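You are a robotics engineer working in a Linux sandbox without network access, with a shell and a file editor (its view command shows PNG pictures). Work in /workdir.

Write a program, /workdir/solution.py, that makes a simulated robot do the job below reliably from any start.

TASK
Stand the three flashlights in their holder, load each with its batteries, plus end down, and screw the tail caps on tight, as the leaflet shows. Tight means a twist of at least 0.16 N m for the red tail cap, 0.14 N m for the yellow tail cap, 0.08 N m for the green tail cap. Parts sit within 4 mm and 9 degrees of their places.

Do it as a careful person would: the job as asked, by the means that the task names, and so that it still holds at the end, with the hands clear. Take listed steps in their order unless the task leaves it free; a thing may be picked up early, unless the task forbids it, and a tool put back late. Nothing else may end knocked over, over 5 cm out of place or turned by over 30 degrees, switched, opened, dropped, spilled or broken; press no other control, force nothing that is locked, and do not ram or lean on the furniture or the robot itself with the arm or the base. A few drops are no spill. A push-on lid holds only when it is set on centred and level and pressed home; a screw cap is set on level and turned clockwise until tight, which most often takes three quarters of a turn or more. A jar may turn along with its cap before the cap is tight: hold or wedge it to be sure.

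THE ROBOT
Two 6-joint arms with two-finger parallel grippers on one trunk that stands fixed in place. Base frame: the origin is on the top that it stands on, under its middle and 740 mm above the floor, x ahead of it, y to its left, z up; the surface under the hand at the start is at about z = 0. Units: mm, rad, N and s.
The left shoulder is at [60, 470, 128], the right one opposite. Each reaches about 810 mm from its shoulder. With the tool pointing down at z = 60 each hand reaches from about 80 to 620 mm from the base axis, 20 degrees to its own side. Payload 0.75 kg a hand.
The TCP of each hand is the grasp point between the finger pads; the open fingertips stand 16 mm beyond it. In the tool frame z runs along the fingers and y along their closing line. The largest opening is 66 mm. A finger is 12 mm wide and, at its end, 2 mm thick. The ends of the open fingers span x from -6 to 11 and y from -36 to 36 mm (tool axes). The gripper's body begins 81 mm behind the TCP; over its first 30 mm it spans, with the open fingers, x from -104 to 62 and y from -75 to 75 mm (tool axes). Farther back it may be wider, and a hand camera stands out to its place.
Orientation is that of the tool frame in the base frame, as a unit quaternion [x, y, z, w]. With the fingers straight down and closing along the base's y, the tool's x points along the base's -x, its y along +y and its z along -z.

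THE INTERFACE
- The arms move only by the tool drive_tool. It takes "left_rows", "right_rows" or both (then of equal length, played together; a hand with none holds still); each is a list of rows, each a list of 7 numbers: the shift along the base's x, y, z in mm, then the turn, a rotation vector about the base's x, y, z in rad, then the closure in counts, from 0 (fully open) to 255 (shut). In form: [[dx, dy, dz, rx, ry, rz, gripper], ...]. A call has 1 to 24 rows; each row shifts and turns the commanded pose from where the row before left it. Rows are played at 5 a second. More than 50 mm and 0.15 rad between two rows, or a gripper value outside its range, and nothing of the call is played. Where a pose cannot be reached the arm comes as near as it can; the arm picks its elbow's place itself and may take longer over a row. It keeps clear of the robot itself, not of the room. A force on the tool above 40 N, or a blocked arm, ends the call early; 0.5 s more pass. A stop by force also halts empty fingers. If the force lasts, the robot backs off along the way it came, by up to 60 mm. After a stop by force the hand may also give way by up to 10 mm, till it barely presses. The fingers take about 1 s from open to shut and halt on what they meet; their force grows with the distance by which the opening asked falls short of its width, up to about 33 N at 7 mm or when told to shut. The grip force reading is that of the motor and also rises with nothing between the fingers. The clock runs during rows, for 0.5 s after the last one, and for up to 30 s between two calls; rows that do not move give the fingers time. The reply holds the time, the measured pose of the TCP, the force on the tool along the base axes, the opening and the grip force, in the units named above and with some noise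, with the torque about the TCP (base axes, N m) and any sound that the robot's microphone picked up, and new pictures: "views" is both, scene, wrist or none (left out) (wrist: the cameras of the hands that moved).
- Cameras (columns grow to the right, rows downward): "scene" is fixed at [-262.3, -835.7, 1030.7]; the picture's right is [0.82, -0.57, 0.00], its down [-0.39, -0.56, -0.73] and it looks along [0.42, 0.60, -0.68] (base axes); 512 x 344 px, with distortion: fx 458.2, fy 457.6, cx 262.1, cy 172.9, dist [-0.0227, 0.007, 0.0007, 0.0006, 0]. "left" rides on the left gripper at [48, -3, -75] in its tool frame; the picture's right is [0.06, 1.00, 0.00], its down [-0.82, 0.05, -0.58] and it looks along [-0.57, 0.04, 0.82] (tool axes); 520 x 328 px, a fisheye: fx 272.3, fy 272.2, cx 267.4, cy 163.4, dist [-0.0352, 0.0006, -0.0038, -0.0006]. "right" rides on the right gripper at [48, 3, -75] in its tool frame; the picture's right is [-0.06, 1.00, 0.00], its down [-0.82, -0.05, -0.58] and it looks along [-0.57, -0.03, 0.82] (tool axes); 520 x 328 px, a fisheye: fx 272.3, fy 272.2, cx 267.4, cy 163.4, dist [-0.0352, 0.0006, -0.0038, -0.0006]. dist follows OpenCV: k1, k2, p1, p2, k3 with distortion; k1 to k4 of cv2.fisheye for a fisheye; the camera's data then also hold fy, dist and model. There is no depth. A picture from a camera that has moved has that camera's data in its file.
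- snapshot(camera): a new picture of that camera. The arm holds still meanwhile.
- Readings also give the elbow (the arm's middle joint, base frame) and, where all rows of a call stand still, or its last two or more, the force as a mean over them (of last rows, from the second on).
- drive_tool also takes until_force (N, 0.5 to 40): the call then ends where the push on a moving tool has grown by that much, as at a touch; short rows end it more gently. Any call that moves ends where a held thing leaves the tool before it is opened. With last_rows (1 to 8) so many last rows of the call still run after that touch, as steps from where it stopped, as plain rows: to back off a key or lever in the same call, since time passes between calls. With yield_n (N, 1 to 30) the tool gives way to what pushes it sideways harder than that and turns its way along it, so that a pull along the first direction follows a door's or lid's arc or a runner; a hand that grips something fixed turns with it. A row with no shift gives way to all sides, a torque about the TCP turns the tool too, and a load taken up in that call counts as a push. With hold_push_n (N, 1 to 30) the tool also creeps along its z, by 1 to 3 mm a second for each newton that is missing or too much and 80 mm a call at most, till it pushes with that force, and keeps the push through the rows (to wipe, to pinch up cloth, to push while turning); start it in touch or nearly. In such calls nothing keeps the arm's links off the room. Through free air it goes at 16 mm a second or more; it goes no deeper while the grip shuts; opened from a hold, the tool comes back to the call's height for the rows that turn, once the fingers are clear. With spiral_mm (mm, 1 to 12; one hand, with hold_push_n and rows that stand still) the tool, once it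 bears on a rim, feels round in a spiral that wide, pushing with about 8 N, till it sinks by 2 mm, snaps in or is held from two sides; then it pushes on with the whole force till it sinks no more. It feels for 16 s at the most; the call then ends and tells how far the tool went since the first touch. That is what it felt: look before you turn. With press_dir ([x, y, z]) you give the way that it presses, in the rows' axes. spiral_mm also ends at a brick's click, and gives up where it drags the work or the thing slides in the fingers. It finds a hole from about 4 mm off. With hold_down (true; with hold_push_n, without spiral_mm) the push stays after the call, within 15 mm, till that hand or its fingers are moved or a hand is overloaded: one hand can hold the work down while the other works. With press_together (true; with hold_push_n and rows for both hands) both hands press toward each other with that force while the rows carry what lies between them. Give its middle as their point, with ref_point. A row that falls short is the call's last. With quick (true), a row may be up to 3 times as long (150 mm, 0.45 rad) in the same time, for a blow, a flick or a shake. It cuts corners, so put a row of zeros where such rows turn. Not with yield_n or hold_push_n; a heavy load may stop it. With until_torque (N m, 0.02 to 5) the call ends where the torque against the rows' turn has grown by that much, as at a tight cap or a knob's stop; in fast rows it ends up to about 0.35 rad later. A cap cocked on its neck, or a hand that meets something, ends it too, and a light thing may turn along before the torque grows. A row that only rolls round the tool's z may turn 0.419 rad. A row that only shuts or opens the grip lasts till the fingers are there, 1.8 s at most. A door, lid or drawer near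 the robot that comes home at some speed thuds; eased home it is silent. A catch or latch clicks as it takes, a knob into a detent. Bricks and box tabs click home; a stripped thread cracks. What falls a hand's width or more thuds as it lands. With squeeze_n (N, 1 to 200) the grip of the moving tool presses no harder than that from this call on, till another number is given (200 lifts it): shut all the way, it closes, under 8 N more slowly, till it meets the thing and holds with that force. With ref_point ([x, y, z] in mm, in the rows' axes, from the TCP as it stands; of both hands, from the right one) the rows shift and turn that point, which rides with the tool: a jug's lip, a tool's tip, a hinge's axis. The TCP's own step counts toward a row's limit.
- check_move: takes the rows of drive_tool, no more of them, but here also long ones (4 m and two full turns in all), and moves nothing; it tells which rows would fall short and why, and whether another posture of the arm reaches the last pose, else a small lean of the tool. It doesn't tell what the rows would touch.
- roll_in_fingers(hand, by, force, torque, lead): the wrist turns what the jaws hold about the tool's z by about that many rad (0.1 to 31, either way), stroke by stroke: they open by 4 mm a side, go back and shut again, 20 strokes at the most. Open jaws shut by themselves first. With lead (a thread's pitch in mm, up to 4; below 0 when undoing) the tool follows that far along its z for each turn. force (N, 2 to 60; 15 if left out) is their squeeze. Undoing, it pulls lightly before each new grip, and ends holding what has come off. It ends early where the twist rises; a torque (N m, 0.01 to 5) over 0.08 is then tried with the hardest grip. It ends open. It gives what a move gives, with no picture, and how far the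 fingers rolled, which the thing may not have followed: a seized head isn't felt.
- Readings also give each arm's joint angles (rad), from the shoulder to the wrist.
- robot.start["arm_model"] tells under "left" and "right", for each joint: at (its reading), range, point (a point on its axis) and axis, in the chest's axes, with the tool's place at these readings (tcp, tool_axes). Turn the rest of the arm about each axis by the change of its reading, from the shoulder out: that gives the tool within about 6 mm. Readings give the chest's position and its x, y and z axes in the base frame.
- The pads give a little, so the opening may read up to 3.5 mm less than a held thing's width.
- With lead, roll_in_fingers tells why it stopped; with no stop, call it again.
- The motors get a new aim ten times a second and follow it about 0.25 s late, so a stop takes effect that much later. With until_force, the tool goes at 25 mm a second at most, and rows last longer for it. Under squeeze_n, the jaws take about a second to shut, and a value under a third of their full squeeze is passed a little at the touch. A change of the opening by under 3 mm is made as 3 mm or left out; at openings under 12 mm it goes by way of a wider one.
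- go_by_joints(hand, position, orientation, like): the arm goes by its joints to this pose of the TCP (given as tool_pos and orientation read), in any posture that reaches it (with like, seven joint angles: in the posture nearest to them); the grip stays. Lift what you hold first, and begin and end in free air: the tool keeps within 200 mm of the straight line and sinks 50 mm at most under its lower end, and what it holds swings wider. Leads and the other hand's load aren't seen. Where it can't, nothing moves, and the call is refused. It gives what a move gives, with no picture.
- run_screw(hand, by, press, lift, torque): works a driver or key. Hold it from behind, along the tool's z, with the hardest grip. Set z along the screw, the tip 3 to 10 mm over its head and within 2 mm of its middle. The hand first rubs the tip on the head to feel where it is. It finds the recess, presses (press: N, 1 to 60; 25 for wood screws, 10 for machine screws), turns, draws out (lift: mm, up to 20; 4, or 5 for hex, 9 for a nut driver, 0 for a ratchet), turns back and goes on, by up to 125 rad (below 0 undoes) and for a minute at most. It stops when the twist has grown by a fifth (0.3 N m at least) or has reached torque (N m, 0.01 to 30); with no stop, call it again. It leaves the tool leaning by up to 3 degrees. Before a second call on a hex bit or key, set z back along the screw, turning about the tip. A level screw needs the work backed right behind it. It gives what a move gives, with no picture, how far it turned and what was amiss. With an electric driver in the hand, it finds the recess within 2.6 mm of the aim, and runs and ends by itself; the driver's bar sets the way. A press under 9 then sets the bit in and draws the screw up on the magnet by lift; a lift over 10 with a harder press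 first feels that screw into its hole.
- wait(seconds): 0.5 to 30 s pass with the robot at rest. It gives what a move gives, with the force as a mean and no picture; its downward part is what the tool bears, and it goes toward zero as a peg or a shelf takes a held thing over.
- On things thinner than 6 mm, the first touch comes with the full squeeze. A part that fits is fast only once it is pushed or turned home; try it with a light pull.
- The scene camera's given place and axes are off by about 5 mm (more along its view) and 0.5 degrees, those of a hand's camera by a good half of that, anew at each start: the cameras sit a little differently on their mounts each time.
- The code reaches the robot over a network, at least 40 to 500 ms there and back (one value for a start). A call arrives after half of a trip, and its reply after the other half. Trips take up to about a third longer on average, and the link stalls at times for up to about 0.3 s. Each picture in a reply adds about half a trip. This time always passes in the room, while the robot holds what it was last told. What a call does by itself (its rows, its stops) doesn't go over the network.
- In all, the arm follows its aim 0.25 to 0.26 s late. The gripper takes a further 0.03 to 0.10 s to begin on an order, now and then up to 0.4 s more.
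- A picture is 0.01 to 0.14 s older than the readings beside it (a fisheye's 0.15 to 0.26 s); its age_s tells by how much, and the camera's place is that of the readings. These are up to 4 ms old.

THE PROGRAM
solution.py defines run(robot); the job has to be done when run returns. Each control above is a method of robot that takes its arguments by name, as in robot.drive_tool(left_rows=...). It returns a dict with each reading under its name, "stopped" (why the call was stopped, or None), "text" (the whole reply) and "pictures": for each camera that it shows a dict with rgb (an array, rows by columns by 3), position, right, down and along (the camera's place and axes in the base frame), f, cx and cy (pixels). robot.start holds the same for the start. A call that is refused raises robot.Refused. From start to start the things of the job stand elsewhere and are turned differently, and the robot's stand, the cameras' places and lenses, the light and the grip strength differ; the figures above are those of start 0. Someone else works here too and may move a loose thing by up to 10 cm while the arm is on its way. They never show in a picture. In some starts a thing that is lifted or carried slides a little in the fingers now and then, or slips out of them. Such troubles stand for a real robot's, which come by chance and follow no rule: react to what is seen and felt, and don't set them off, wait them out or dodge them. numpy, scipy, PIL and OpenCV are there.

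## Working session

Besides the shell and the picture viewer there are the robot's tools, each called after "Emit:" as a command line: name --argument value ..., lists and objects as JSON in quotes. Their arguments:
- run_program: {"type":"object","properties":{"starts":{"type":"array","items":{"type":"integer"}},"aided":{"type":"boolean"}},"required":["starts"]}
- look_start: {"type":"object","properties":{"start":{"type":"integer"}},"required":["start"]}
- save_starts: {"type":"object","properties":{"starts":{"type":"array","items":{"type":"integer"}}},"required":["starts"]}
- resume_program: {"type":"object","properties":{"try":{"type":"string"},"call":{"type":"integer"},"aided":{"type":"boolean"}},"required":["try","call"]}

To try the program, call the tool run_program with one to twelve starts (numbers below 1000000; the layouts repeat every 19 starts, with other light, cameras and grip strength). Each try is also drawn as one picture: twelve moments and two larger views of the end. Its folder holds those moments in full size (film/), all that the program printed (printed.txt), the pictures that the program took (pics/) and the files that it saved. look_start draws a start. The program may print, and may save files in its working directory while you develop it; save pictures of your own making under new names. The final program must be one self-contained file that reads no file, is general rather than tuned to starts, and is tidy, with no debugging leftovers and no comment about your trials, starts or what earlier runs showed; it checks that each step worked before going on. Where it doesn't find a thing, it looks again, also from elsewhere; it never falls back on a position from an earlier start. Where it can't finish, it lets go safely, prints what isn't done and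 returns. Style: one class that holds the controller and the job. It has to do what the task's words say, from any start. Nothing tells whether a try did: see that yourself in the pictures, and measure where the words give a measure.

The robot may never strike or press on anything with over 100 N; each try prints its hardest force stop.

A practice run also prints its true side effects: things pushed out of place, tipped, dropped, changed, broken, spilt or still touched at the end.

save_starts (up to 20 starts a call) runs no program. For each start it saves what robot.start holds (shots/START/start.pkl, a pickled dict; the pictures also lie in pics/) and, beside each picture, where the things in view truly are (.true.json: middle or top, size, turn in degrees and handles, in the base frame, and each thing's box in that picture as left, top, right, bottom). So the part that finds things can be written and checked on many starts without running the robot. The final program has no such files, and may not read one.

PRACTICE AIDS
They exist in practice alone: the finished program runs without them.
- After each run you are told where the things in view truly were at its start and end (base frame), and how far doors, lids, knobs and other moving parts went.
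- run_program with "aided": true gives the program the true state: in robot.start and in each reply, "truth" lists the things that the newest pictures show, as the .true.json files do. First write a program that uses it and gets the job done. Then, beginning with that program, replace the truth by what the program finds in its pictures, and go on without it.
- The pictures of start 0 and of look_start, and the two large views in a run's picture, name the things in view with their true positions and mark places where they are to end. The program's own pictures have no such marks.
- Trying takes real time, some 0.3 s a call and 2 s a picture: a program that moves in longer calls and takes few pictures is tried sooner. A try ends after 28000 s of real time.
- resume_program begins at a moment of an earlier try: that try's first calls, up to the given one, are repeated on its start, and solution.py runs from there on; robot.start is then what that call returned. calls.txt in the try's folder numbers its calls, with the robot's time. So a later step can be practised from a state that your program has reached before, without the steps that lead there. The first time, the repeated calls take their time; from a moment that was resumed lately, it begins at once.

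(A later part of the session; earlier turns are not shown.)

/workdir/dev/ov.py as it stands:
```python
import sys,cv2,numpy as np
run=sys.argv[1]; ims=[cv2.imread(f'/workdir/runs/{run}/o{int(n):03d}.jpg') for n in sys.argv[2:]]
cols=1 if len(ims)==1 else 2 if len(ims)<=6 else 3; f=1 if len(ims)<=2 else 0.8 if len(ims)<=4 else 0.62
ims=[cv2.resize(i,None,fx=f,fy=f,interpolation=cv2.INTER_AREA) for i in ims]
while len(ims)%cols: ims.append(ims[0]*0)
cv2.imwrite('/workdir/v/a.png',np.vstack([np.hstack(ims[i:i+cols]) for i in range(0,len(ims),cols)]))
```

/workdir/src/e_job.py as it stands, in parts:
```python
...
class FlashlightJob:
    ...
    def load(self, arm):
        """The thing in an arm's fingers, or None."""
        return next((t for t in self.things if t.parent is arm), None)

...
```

View /workdir/v/a.png

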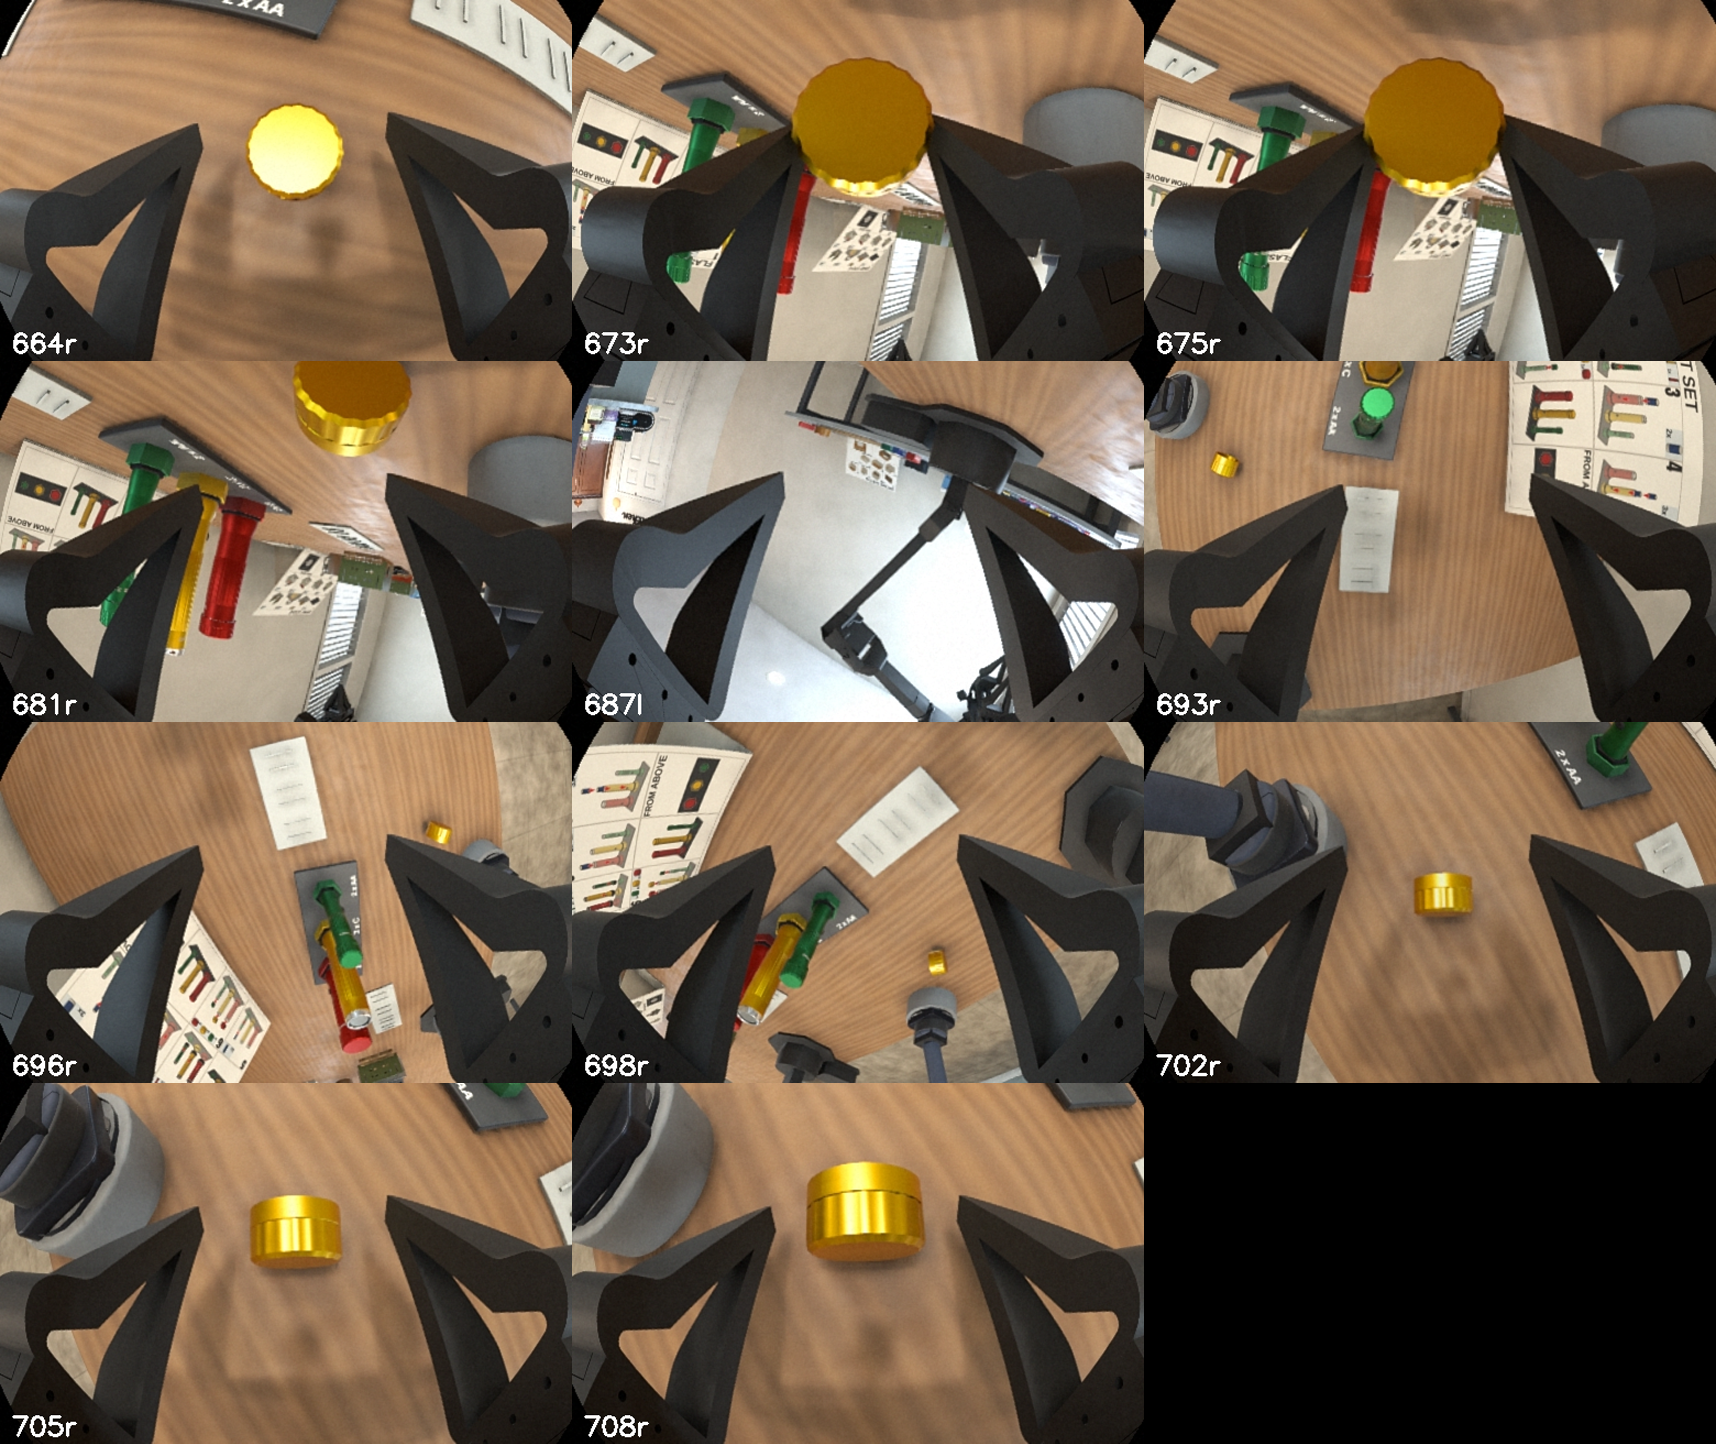

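```bash
cd /workdir; for d in runs/01[5-9]* runs/02[0-2]*; do [ -f $d/notes.txt ] && echo "$d picks $(grep -c ^PICK $d/notes.txt) slips: $(grep -A3 'STOP.*held thing left' $d/notes.txt | grep FORGET | cut -d' ' -f2- | tr '\n' ';') refit $(grep -c REFIT $d/notes.txt)"; done; for s in 52 40; do echo == $s; grep -n -B9 -A8 "MISHAP" runs/022_start$s/notes.txt | cut -d'#' -f1 | cut -c1-190; done
```

```text
runs/015_start2 picks 10 slips:  refit 0
runs/015_start7 picks 5 slips:  refit 0
runs/015_start9 picks 9 slips:  refit 0
runs/016_start2 picks 0 slips:  refit 0
runs/016_start7 picks 0 slips:  refit 0
runs/017_start2 picks 0 slips:  refit 0
runs/018_start2 picks 2 slips:  refit 0
runs/018_start7 picks 1 slips:  refit 0
runs/018_start9 picks 1 slips:  refit 0
runs/019_start2 picks 18 slips: C cell 3; refit 0
runs/019_start7 picks 14 slips:  refit 0
runs/019_start9 picks 24 slips:  refit 0
runs/021_start0 picks 20 slips: red flashlight;red flashlight;red flashlight;red flashlight;red flashlight;red flashlight; refit 0
runs/021_start11 picks 7 slips: green flashlight; refit 0
runs/021_start14 picks 16 slips:  refit 0
runs/021_start2 picks 16 slips:  refit 0
runs/021_start3 picks 16 slips: D cell 2; refit 0
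runs/021_start7 picks 13 slips:  refit 0
runs/022_start38 picks 16 slips:  refit 0
runs/022_start40 picks 17 slips:  refit 1
runs/022_start43 picks 18 slips: AA cell 2; refit 0
runs/022_start45 picks 13 slips:  refit 0
runs/022_start46 picks 16 slips:  refit 0
runs/022_start49 picks 20 slips: D cell 2;yellow tail cap; refit 1
runs/022_start52 picks 16 slips:  refit 0
runs/022_start54 picks 10 slips:  refit 0
== 52
47- 38 c146 r tip [ 0.6 -1. 26.1] sd [0.4 0.3 0.3] lean [-0.3 0.8] err [-1. 1.2 -0.3] tilt 1 hh0.85/0 rl0.84/0 <  
48- 39 c152 l tip [-1.2 -0.7 23.3] sd [0.4 0.3 0.4] lean [-0. 0.9] err [-0.5 0.7 -0.1] tilt 1 hh0.81/0 rl0.80/0 < t2.2,-0.0 t1.9,-0.3 t2.4,-1.1 t1.3,-1.4 t1.5,-0.8  
49- 40 c153 r tip [-1.2 -0.6 23.3] sd [0.3 0.3 0.3] lean [-0. 0.9] err [-0.5 0.7 -0. ] tilt 1 hh0.87/0 rl0.88/0 <  
50- 41 c159 l tip [-1.2 0.4 21.8] sd [0.3 0.3 0.4] lean [-0.4 1. ] err [-0.9 0.9 0.5] tilt 1 hh0.94/0 rl0.81/0 < t1.2,-0.2 t2.2,0.7 t1.9,2.9 t1.4,-1.5 t1.3,-2.3  
51- 42 c160 r tip [-1.1 0.4 21.9] sd [0.3 0.3 0.3] lean [-0.4 1. ] err [-0.9 0.9 -0.5] tilt 1 hh0.91/0 rl0.88/0 <  
52- 43 c166 l tip [-0.5 0.6 23.6] sd [0.3 0.3 0.4] lean [-0.8 1.1] err [-0.9 0.2 0.2] tilt 1 hh0.97/0 rl0.82/0 < t1.8,-1.6 t0.9,1.1 t1.4,1.6 t1.0,-0.9 t1.1,-0.8  
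53- 44 c167 r tip [-0.5 0.6 23.6] sd [0.3 0.3 0.3] lean [-0.8 1.1] err [-0.9 0.3 0.2] tilt 1 hh0.89/0 rl0.86/0 <  
54- 45 c171 l tip [ 0.7 0.1 10.3] sd [0.7 0.8 0.9] lean [ 0.1 -1. ] err [-0.5 0.6 -0. ] tilt 1 hh0.91/0 rl0.62/33 rl+0.83/4 < g2.6,6.7 g1.5,3.2 g4.2,11.0  
55- 46 c172 r tip [ 0.7 -0.1 10.1] sd [0.6 0.5 0.4] lean [ 0.1 -1. ] err [-0.5 0.5 -0.2] tilt 1 hh0.84/0 rl0.87/0 <  
56:MISHAP the red flashlight does not go in
57-LINE red flashlight
58- 47 c177 l tip [-1. 1.5 56.7] sd [0.5 0.5 0.6] lean [ 0.4 -0.7] err [-0.7 0.4 0.3] tilt 1 hh0.92/1 rl0.92/0 < rlx g0.8,2.6 rlx w1,287,0.13  
59- 48 c178 r tip [-1. 1.5 56.7] sd [0.5 0.4 0.3] lean [ 0.4 -0.7] err [-0.6 0.4 0.4] tilt 1 hh0.87/0 rl0.93/0 <  
60- 49 c180 l tip [-0.2 -0.1 36.2] sd [0.4 0.4 0.4] lean [ 0.5 -0.1] err [-0.7 0.8 -0.1] tilt 1 hh0.93/0 rl0.89/0 < g0.1,1.9  
61- 50 c181 r tip [-0.1 -0.1 36.3] sd [0.4 0.3 0.3] lean [ 0.5 -0.1] err [-0.6 0.8 0. ] tilt 1 hh0.89/0 rl0.88/0 <  
62- 51 c183 l tip [ 0.8 0.3 24. ] sd [0.4 0.4 0.4] lean [ 0.2 -0.2] err [-1.2 1. -0.3] tilt 1 hh0.89/0 rl0.90/0 < g0.5,0.0  
63- 52 c184 r tip [ 0.8 0.3 24.1] sd [0.4 0.3 0.3] lean [ 0.2 -0.3] err [-1.1 1. -0.2] tilt 1 hh0.88/0 rl0.87/0 <  
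64- 53 c187 l tip [-0.2 -1.1 0.4] sd [0.4 0.4 0.4] lean [-0. 0.] err [-0.5 1. 0.1] tilt 0 hh0.81/2 rl0.79/0 < g0.3,0.0 g0.4,1.8  
== 40
175-LINE C cell 2
176- 140 c404 r tip [ 4.6 2.7 31. ] sd [1.2 1.4 1.8] lean [1.3 0.8] err [-0.6 -1.1 -1. ] tilt 179 C20.81/0 < w1,231,0.49  
177- 141 c405 l tip [ 4.3 2.5 30.8] sd [0.7 1. 0.6] lean [1.4 0.9] err [-0.9 -1.2 -1.2] tilt 179 yl0.80/0 C20.81/0 <  
178- 142 c407 r tip [ 0.7 1.1 17.7] sd [0.6 0.3 0.3] lean [ 0.2 -0.1] err [ 0. -0.2 -0.3] tilt 179 yl0.83/2 C20.84/0 < g0.3,0.9  
179- 143 c408 l tip [ 0.7 1. 17.7] sd [0.4 0.3 0.2] lean [ 0.2 -0. ] err [ 0. -0.2 -0.3] tilt 179 yl0.80/2 C20.77/0 <  
180- 144 c410 r tip [-0.3 -0.3 4. ] sd [0.4 0.2 0.2] lean [ 0.1 -0.1] err [-0. -0.5 0. ] tilt 179 yl0.83/0 C20.72/2 < g0.1,-2.1  
181- 145 c411 l tip [-0.3 -0.4 4.1] sd [0.3 0.2 0.2] lean [ 0.1 -0.1] err [ 0. -0.6 0.1] tilt 179 yl0.78/0 C20.73/0 <  
182- 146 c414 r tip [ 4.2 -5.2 -19. ] sd [0.9 0.4 0.2] lean [ 0.2 -0.1] err [ 1.9 -2.5 -1. ] tilt 179 yl0.47/7 yl+0.70/2 C20.74/1 < g0.3,1.9 g0.2,-0.9  
183- 147 c415 l tip [ 4.2 -5.2 -19. ] sd [0.9 0.4 0.2] lean [ 0.2 -0.1] err [ 1.9 -2.5 -1. ] tilt 179 yl0.34/15 yl+0.49/9 C20.42/1 C2+0.00/0 <  
184:MISHAP the C cell 2 does not go in
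185-LINE C cell 2
186- 148 c423 r tip [-2.2 -2.2 37.6] sd [1.1 1.5 1.8] lean [0.8 1. ] err [-0.6 -0.8 -0.4] tilt 179 C20.91/0 < rlx rlx g1.0,2.2 w1,235,0.26  
187- 149 c424 l tip [-2.2 -2. 37.4] sd [0.6 1.3 0.5] lean [0.8 1. ] err [-0.6 -0.7 -0.6] tilt 179 yl0.88/0 C20.63/0 C2+0.67/0 <  
188- 150 c426 r tip [ 0.1 -0.6 16.4] sd [0.5 0.3 0.3] lean [0.6 0.8] err [-0.4 -0.4 0.4] tilt 179 yl0.87/1 C20.88/0 < g0.9,-0.1  
189- 151 c427 l tip [ 0.1 -0.5 16.3] sd [0.4 0.3 0.2] lean [0.6 0.9] err [-0.5 -0.4 0.3] tilt 179 yl0.88/1 C20.70/1 <  
190- 152 c429 r tip [ 0.6 -0.3 4.5] sd [0.4 0.2 0.2] lean [0.3 0.3] err [-0.1 -0.3 -0.5] tilt 179 yl0.76/1 C20.93/0 < g0.5,-1.3  
191- 153 c430 l tip [ 0.4 -0.2 4.4] sd [0.3 0.2 0.2] lean [0.3 0.3] err [-0.3 -0.3 -0.6] tilt 179 yl0.88/0 C20.66/1 <  
192- 154 c433 r tip [ -0.3 0.6 -18.6] sd [0.4 0.2 0.2] lean [ 0.3 -0.1] err [-1. -0.7 -1.6] tilt 180 yl0.56/3 yl+0.62/6 C20.83/2 < g0.5,1.7 g0.3,-0.8  
```

```bash
cd /workdir; for s in 43 46; do echo == $s; grep -n -B6 -A5 "MISHAP" runs/022_start$s/notes.txt | cut -d'#' -f1 | cut -c1-190; done
```

```text
== 43
51- 42 c154 r in tool [-61.7 -1.8 294.9] op 65.8 err [-3.2 1.3 0.3] tilt 0 rl0.66/1 <  
52-CHECK s_rll 154
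53-PICK yellow flashlight right 348
54- 43 c159 r in tool [ 2.9 3.5 225.6] op 60.8 err [-3.1 1. 0.5] tilt 0 yl0.50/18 yl+0.54/5 <  
55- 44 c161 r in tool [ 8.3 -2.1 225.6] op 60.8 err [-3.1 1. 0.6] tilt 0 yl0.45/4 yl+0.49/3 < g2.1,-3.6  
56-FORGET yellow flashlight
57:MISHAP the yellow flashlight is not seen where it was expected
58-PICK yellow flashlight right 409
59- 45 c181 r in tool [ 0.2 -0.7 225. ] op 60.8 err [-2.7 0.9 -0. ] tilt 0 yl0.73/1 < rlx rlx g1.3,3.1  
60- 46 c183 r in tool [ 5.6 -2.1 226.4] op 60.8 err [-3.2 0.6 -0.1] tilt 0 yl0.71/1 < g0.5,-4.0  
61- 47 c185 r in tool [ 5.9 -0.5 181.6] op 60.8 err [-3.1 0.6 -0.1] tilt 0 yl0.68/0 < g1.3,-1.3  
62- 48 c190 r in tool [ 4.1 -0.7 172.8] op 35.4 err [-3.1 0.6 0.4] tilt 0 yl0.68/3 < g1.0,1.3 t0.7,-0.2 g1.5,2.1  
--
96- 76 c261 l in tool [ 16.7 -3.6 126.7] op 31.2 err [-4.9 1. -0. ] tilt 90 A20.90/1 <  
97- 77 c263 l in tool [27.9 -1.4 53. ] op 31.2 err [-5. 1. -0.] tilt 90 A20.81/1 < g1.7,-0.6  
98- 78 c265 l in tool [30.5 1. 27.1] op 31.2 err [-5. 1. -0.] tilt 90 A20.94/1 < g1.3,-0.8  
99- 79 c271 l in tool [31.7 0.2 19.1] op 12.5 err [-5.3 1.7 -0.3] tilt 90 A20.86/0 < g1.5,1.9 t0.5,-1.5 t0.4,-0.5 g1.0,1.0  
100-LINE AA cell 2
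101-  STOP 272 drive_tool stopped in row 8 (left hand): the held thing left the tool; the commanded pose is now the measured one | []
102:MISHAP the left arm was stopped in row 8 (left hand): the held thing left the tool; the commanded pose is now the measured one
103-FORGET AA cell 2
104-PICK AA cell 2 left 638
105- 80 c287 l in tool [ -0.5 30.9 120.1] op 30.9 err [-5.9 2. 1.6] tilt 90 A20.91/0 < rlx rlx  
106- 81 c289 l in tool [-14.9 8.8 50.8] op 30.9 err [-4.8 2.2 0.5] tilt 90 A20.85/4 < g2.2,-1.1  
107- 82 c291 l in tool [-21.8 2.7 28.9] op 30.9 err [-5.1 2.2 -0.6] tilt 90 A20.79/1 < g0.5,1.1  
--
112- 86 c302 l tip [-0.3 1.5 16.2] sd [0.4 0.3 0.4] lean [ 0.6 -0.1] err [ 0.1 -0.6 -0.3] tilt 179 gl0.71/0 A20.77/0 < g1.5,0.3  
113- 87 c303 r tip [-0.2 1.4 15.8] sd [0.3 0.2 0.3] lean [ 0.6 -0.2] err [ 0.2 -0.7 -0.7] tilt 179 gl0.64/1 gl+0.65/0 A20.90/2 <  
114- 88 c305 l tip [-0.1 -0. 6.1] sd [0.3 0.2 0.3] lean [0.4 0.1] err [ 0.2 -0.1 -0.4] tilt 179 gl0.66/0 A20.76/0 < g0.1,-0.0  
115- 89 c306 r tip [-0.2 -0. 5.9] sd [0.3 0.2 0.3] lean [ 0.4 -0. ] err [ 0.1 -0.1 -0.6] tilt 179 gl0.81/0 A20.84/1 <  
116- 90 c309 l tip [ 0.1 1. -20.1] sd [0.3 0.2 0.3] lean [ 0.3 -0.5] err [ 0.3 -0.3 -1.6] tilt 179 gl0.54/5 gl+0.57/0 A20.81/2 < g0.8,-1.4 g1.5,-1.9  
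117- 91 c310 r tip [ -3.7 2.4 -18.1] sd [1.3 0.6 0.4] lean [ 3.3 -2.2] err [-2.1 0.4 0.4] tilt 179 gl0.52/1 gl+0.54/0 A20.25/4 A2+0.75/3 <  
118:MISHAP the AA cell 2 does not go in
119-LINE AA cell 2
120- 92 c315 l tip [ 2.2 -0.1 45.8] sd [0.7 0.4 0.8] lean [-2.2 1.2] err [-0.7 0.4 0.3] tilt 177 gl0.67/1 A20.73/4 < rlx g1.8,-6.6 rlx w1,235,0.30  
121- 93 c316 r tip [ 3.2 -0.4 45.2] sd [0.4 0.3 0.3] lean [-2.8 1.4] err [ 0.1 0.2 -1.3] tilt 177 gl0.57/1 gl+0.58/0 A20.90/4 <  
122- 94 c318 l tip [ 0.7 1.3 19.3] sd [0.4 0.3 0.4] lean [-0.6 1. ] err [-0.4 -0.4 -0.2] tilt 179 gl0.71/1 A20.74/2 < g1.2,3.3  
123- 95 c319 r tip [ 1. 1.1 18.5] sd [0.3 0.3 0.3] lean [-0.4 0.8] err [-0.1 -0.6 -1. ] tilt 179 gl0.62/0 gl+0.61/0 A20.90/6 <  
--
284- 212 c694 l in tool [ 1.2 3.8 76.6] op 65.8 err [-3.2 1.3 0.6] tilt 0 rc0.93/2 < g1.1,4.4 rlx g2.5,6.3  
285-CHECK s_rcc 694
286-PICK yellow tail cap left 1452
287- 213 c698 l in tool [ 33.2 2.7 125.9] op 65.8 err [-3.4 0.1 -0.6] tilt 0 yc0.89/0 <  
288-FORGET yellow tail cap
289- 214 c700 l  yc0.00/0 yc+0.00/0 < g0.5,2.1  
290:MISHAP the yellow tail cap is not seen where it was expected
291-PICK yellow tail cap right 1500
292- 215 c716 r in tool [ 32.6 3.8 121.2] op 65.3 err [-3.7 -0.3 -0.4] tilt 0 yc0.71/0 < rlx rlx  
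293- 216 c719 r in tool [18.4 0.7 60.7] op 65.3 err [-3.4 -0.3 -0.4] tilt 0 yc0.80/1 < g1.5,6.2 g0.9,-0.1  
294- 217 c721 r in tool [10.4 -0.7 32.2] op 65.3 err [-3.4 -0.3 -0.4] tilt 0 yc0.81/0 < g1.1,1.5  
295- 218 c725 r in tool [ 7.4 0. 21.4] op 40.0 err [-2.5 0.2 -0.1] tilt 1 yc0.82/1 < g0.9,-0.5 g2.4,0.9  
--
303- 225 c739 r tip [ 0. 0.4 -5.1] sd [0.3 0.2 0.4] lean [-0.1 -0.7] err [ 0.3 0.1 -0.1] tilt 0 yl1.00/1 yc0.94/1 < g0.4,2.4  
304- 226 c740 l tip [-0.1 0.2 -4.8] sd [0.2 0.2 0.3] lean [-0.1 -0.6] err [ 0.2 -0.1 0.2] tilt 0 yl0.73/1 yc0.90/1 <  
305-   TRUE stroke 0.00 ([304.0, -30.0, 213.0], 83.0, 0) (108.0, -88.0, 0) ([300.0, -25.0], -90.0) F [5.8, 9.0, 5.2] op 40.0 TW 
306- 227 c743 r in tool [ 9. 0.1 20.1] op 56.9 err [-3.1 -0.1 1. ] tilt 0 yc0.91/2 < rlx  
307- 228 c746 r in tool [ 0.7 0.1 22.9] op 56.9 err [-3. 0.3 0.8] tilt 0 yc0.83/2 < g0.8,-0.4  
308- 229 c748 r in tool [-2.7 0.3 14.2] op 56.9 err [-2.8 0.5 0.6] tilt 0 yc0.86/1 <  
309:MISHAP the right arm is held up
310- 230 c757 r in tool [ 38.3 -6.8 110.5] op 65.0 err [-2.9 0.5 0.6] tilt 0 yc0.79/1 < g1.4,7.7 g2.6,-6.3 rlx rlx g4.4,-5.4  
311- 231 c760 r in tool [19.5 0.6 61.4] op 65.0 err [-2.9 0.5 0.6] tilt 0 yc0.99/0 < g8.0,-3.7 g0.9,0.0  
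312- 232 c762 r in tool [ 9.7 -0.5 30.3] op 65.0 err [-2.9 0.5 0.6] tilt 0 yc0.88/0 < g0.8,-0.5  
313-   TRUE stroke 0.00 ([305.0, -29.0, 214.0], 83.0, 0) (108.0, -88.0, 0) ([300.0, -25.0], -90.0) F [2.4, 4.2, 9.7] op 40.0 TW 
314- 233 c772 r in tool [10.2 0.4 22.9] op 56.9 err [-2.9 0.1 1.3] tilt 0 yc0.87/1 < g0.7,2.3 t1.3,-0.3 t1.2,-1.0 t1.8,-0.2 t1.1,0.3 g1.5,4.1 rlx  
== 46
105- 84 c241 l in tool [27.4 -2.6 57.8] op 49.6 err [-2. 0.4 -0.4] tilt 90 D10.89/0 < g2.1,0.2  
106- 85 c243 l in tool [33.4 0.1 23.5] op 49.6 err [-2. 0.4 -0.4] tilt 90 D10.83/0 < g0.6,0.5  
107- 86 c247 l in tool [34.4 0. 12. ] op 32.2 err [-2.9 0.4 0.6] tilt 90 D10.90/0 < g0.7,-0.4 g0.8,-1.2  
108-LINE D cell 1
109- 87 c251 l tip [ 0.2 -2.1 39.7] sd [1.1 1.2 2.1] lean [0.2 0.2] err [-0.7 -0.9 -1.8] tilt 179 D10.83/6 < w1,243,0.25  
110- 88 c252 r tip [ 0.8 -1. 40.6] sd [0.5 1.2 0.5] lean [0.1 0.4] err [-0.1 0.2 -0.9] tilt 179 rl0.87/0 D10.83/2 <  
111:MISHAP the left arm is held up
112-LINE D cell 1
113- 89 c260 l tip [-0.9 1. 38.1] sd [1. 0.8 0.6] lean [ 0.5 -0.3] err [-0.6 -0.3 -1.4] tilt 179 D10.82/2 < g0.4,-9.2 g0.4,10.0 g1.0,-9.4 rlx g0.7,-1.7 rlx w1,244,0.23  
114- 90 c261 r tip [-1. 1.6 38.9] sd [0.5 0.7 0.4] lean [ 0.4 -0.1] err [-0.7 0.4 -0.6] tilt 179 rl0.90/1 D10.80/5 <  
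115- 91 c263 l tip [-0. 0.4 19.2] sd [0.5 0.6 0.4] lean [0.4 0.1] err [-0.7 0.4 -0.3] tilt 179 D10.82/1 < g0.5,3.1  
116- 92 c264 r tip [-0.2 0.3 19.2] sd [0.4 0.6 0.4] lean [0.3 0.1] err [-1. 0.3 -0.3] tilt 179 rl0.86/0 D10.76/0 <  
```

```bash
cd /workdir; python dev/calls.py 022_start46 left 244 263 | cut -c1-190; echo; python dev/calls.py 022_start43 right 736 756 | cut -c1-220; python dev/ov.py 022_start43 43 44 213 214
```

```text
244 7 [124.6   7.5  28.4] q -1379 519 1510 -137 1133 -1216 | lag -3 -2 4 -4 -9 3 | -2 -1 0 | F 0 -1 4 op 49.6  
245 2 [124.5   7.7  27.2] q -1379 520 1512 -137 1130 -1215 | lag -3 -4 2 -4 -5 3 | -2 -1 1 | F 1 -2 9 op 32.2  
246 10 [124.3   8.6  71. ] q -1381 460 1454 -125 1249 -1234 | lag -1 -42 -11 -5 0 -1 | 0 -5 23 | F 0 -2 -5 op 32.2  
248 23 [248.8 -63.1 232.3] q -977 552 968 -805 1405 327 | lag 2 -9 -12 -14 2 9 | -1 -1 11 | F -6 9 -4 op 32.2  
249 22 [ 354.2 -106.   246. ] q -800 894 628 -1362 1341 1485 | lag 0 -16 5 -13 -4 7 | -1 1 11 | F -5 5 -2 op 32.2  
253 9 [ 354.  -105.   211.1] q -799 901 725 -1375 1330 1568 | lag 0 -28 7 -13 -2 8 | -2 2 18 | F -4 4 -1 op 32.2  
254 6 [ 352.8 -104.4  230.6] q -799 898 670 -1370 1348 1544 | lag -1 -54 24 -11 -7 18 | -4 4 27 | F -4 4 -5 op 32.2  
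255 6 [ 354.  -105.4  211. ] q -799 907 715 -1378 1335 1578 | lag -1 -23 12 -9 -5 7 | -2 1 12 | F -9 9 -3 op 32.2  
256 2 [ 354.  -105.4  211.2] q -799 908 713 -1378 1335 1571 | lag -1 -36 13 -12 -3 15 | -3 2 20 | F -6 6 -3 op 32.2  
257 10 [ 355.4 -106.3  255.6] q -798 925 538 -1352 1365 1416 | lag -2 -24 16 -5 -2 9 | -3 2 11 | F -11 10 -4 op 32.2  
259 5 [ 353.9 -104.8  243.2] q -799 895 630 -1355 1348 1478 | lag -2 -56 1 -7 -4 5 | -6 4 36 | F 11 -12 -1 op 32.1  
262 8 [ 354.3 -105.4  223. ] q -799 902 684 -1369 1338 1542 | lag -3 -15 1 -7 -6 6 | -2 -1 10 | F -4 5 0 op 32.1  

738 10 [303.2 -27.4 225.7] q 1078 285 1233 -27 1298 44 | lag 12 -43 41 -27 -44 28 | -2 -2 10 | F 6 9 5 op 40.0  
741 2 [303.3 -27.2 225.8] q 1079 283 1237 -27 1292 45 | lag 11 -27 29 -26 -36 26 | -1 0 6 | F 1 3 1 op 40.0  
742 2 [303.2 -26.8 225.4] q 1079 282 1240 -27 1287 45 | lag 11 -27 26 -26 -31 25 | -1 -1 6 | F 2 4 2 op 56.9  
744 14 [303.  -28.2 226.4] q 1078 422 994 -26 1572 51 | lag 9 -12 27 -20 -32 17 | 0 1 -2 | F -5 -10 -5 op 56.9  
745 13 [302.4 -28.1 225.7] q 1079 553 771 -26 1793 58 | lag 8 -13 26 -18 -27 9 | 0 1 -1 | F -7 -11 -5 op 56.9  
747 21 [304.2 -25.4 216.1] q 1093 588 744 -64 1811 -2792 | lag -6 -48 53 20 -45 -1 | -2 -2 9 | F 2 6 2 op 56.9  
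749 7 [301.5 -26.6 232.7] q 1099 586 691 -72 1853 -2789 | lag -13 -58 70 27 -56 1 | 0 -4 9 | F -4 -6 -6 op 56.9  
750 7 [304.8 -26.2 218.6] q 1077 576 756 -25 1799 -2793 | lag -11 -61 53 26 -40 -3 | -2 -4 15 | F 5 11 3 op 56.9  
752 2 [304.7 -26.1 226.6] q 1093 576 729 -68 1817 -2790 | lag -8 -31 59 22 -46 7 | -1 -1 -2 | F -6 -12 -6 op 56.9  
753 10 [307.2 -22.9 266.5] q 1094 624 505 -78 1932 -2792 | lag -7 -52 100 27 -67 4 | -2 -1 -2 | F -6 -13 -8 op 56.9  
754 2 [307.3 -22.6 265.4] q 1094 619 518 -76 1922 -2793 | lag -7 -47 87 25 -58 6 | -2 -1 0 | F -1 -2 -1 op 65.0  
755 15 [306.3 -19.  284.8] q 1080 602 480 -24 1909 -1242 | lag -2 -110 148 2 -105 11 | -3 -6 15 | F 8 13 8 op 65.0  
756 15 [305.  -20.1 318.4] q 1064 518 522 21 1832 45 | lag 7 -92 116 -22 -74 10 | -4 -8 14 | F 8 13 9 op 65.0  
```

View /workdir/v/a.png

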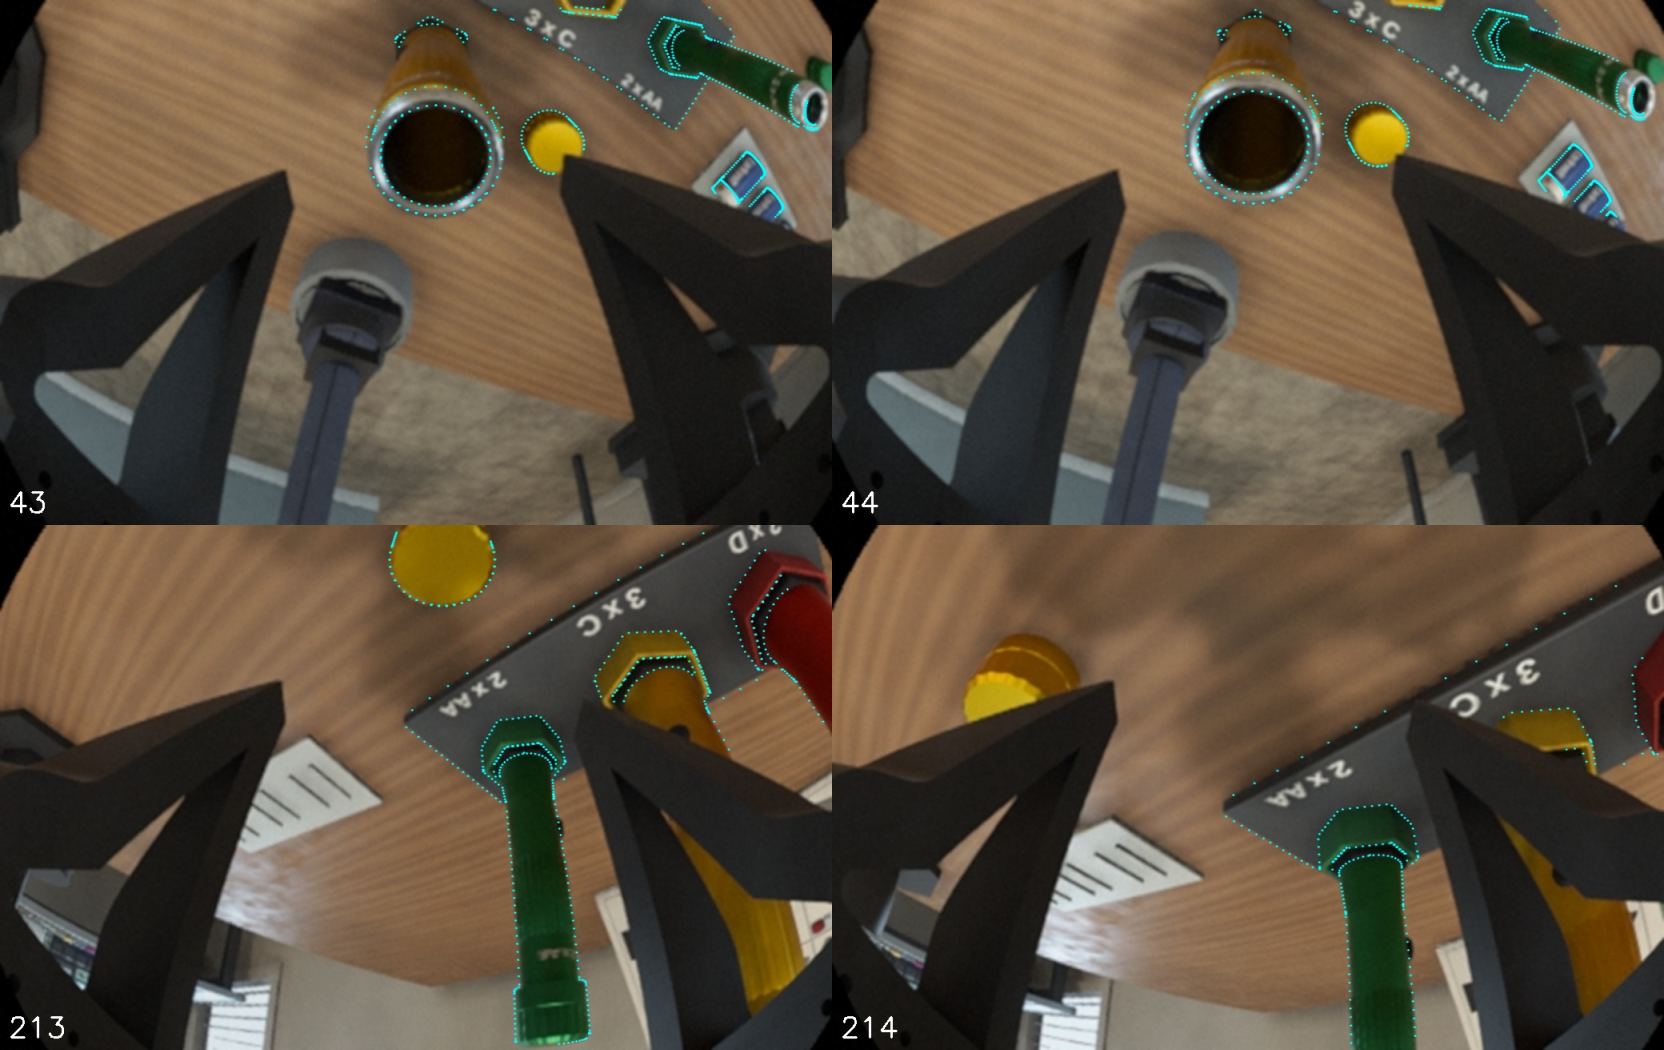

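```bash
cd /workdir; cat > dev/sl.py <<'E'
import pickle,glob,sys
for f in sorted(sum([glob.glob(f'runs/{p}*/log.pkl') for p in sys.argv[1:]],[])):
    try: L=pickle.load(open(f,'rb'))
    except Exception as e: print(f,e); continue
    shut={}
    for i,(n,k,r) in enumerate(L):
        for h in ('left','right'):
            rows=k.get(h+'_rows')
            if rows and rows[0][6]==255 and h not in shut: shut[h]=(i,r['time'],r[h+'_tool_pos'])
            if rows and rows[0][6]!=255: shut.pop(h,None)
            if rows and r.get('stopped') and 'held thing' in r['stopped']:
                print(f.split('/')[1],i,h,'calls',i-shut[h][0],'t %.1f'%(r['time']-shut[h][1]),[round(x) for x in shut[h][2]],[round(x) for x in r[h+'_tool_pos']])
E
python dev/sl.py 019 021 022
```

```text
019_start2 543 right calls 108 t 331.9 [137, -329, 34] [327, -366, 330]
021_start0 126 right calls 5 t 7.4 [190, -405, 147] [191, -406, 218]
021_start0 152 right calls 5 t 7.2 [191, -402, 146] [190, -403, 218]
021_start0 178 right calls 5 t 7.3 [194, -405, 146] [192, -406, 220]
021_start0 204 right calls 5 t 7.3 [194, -410, 147] [193, -411, 217]
021_start0 229 right calls 5 t 7.3 [193, -403, 146] [193, -403, 218]
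021_start0 469 right calls 218 t 499.0 [196, -408, 146] [290, -146, 378]
021_start11 47 left calls 1 t 2.6 [153, 141, 125] [154, 141, 168]
021_start3 208 left calls 1 t 2.8 [164, 154, 24] [165, 152, 70]
022_start38 844 left calls 82 t 103.4 [308, 9, 191] [300, 7, 196]
022_start40 872 left calls 77 t 84.0 [310, 53, 195] [304, 47, 195]
022_start43 272 left calls 3 t 6.3 [325, 284, 25] [393, 216, 144]
022_start43 943 right calls 58 t 71.1 [305, -111, 171] [308, -112, 168]
022_start45 759 right calls 74 t 76.9 [230, -15, 222] [231, -18, 227]
022_start49 299 left calls 4 t 11.1 [268, 262, 26] [301, 261, 121]
022_start49 644 left calls 1 t 2.9 [167, -101, 22] [168, -101, 61]
```

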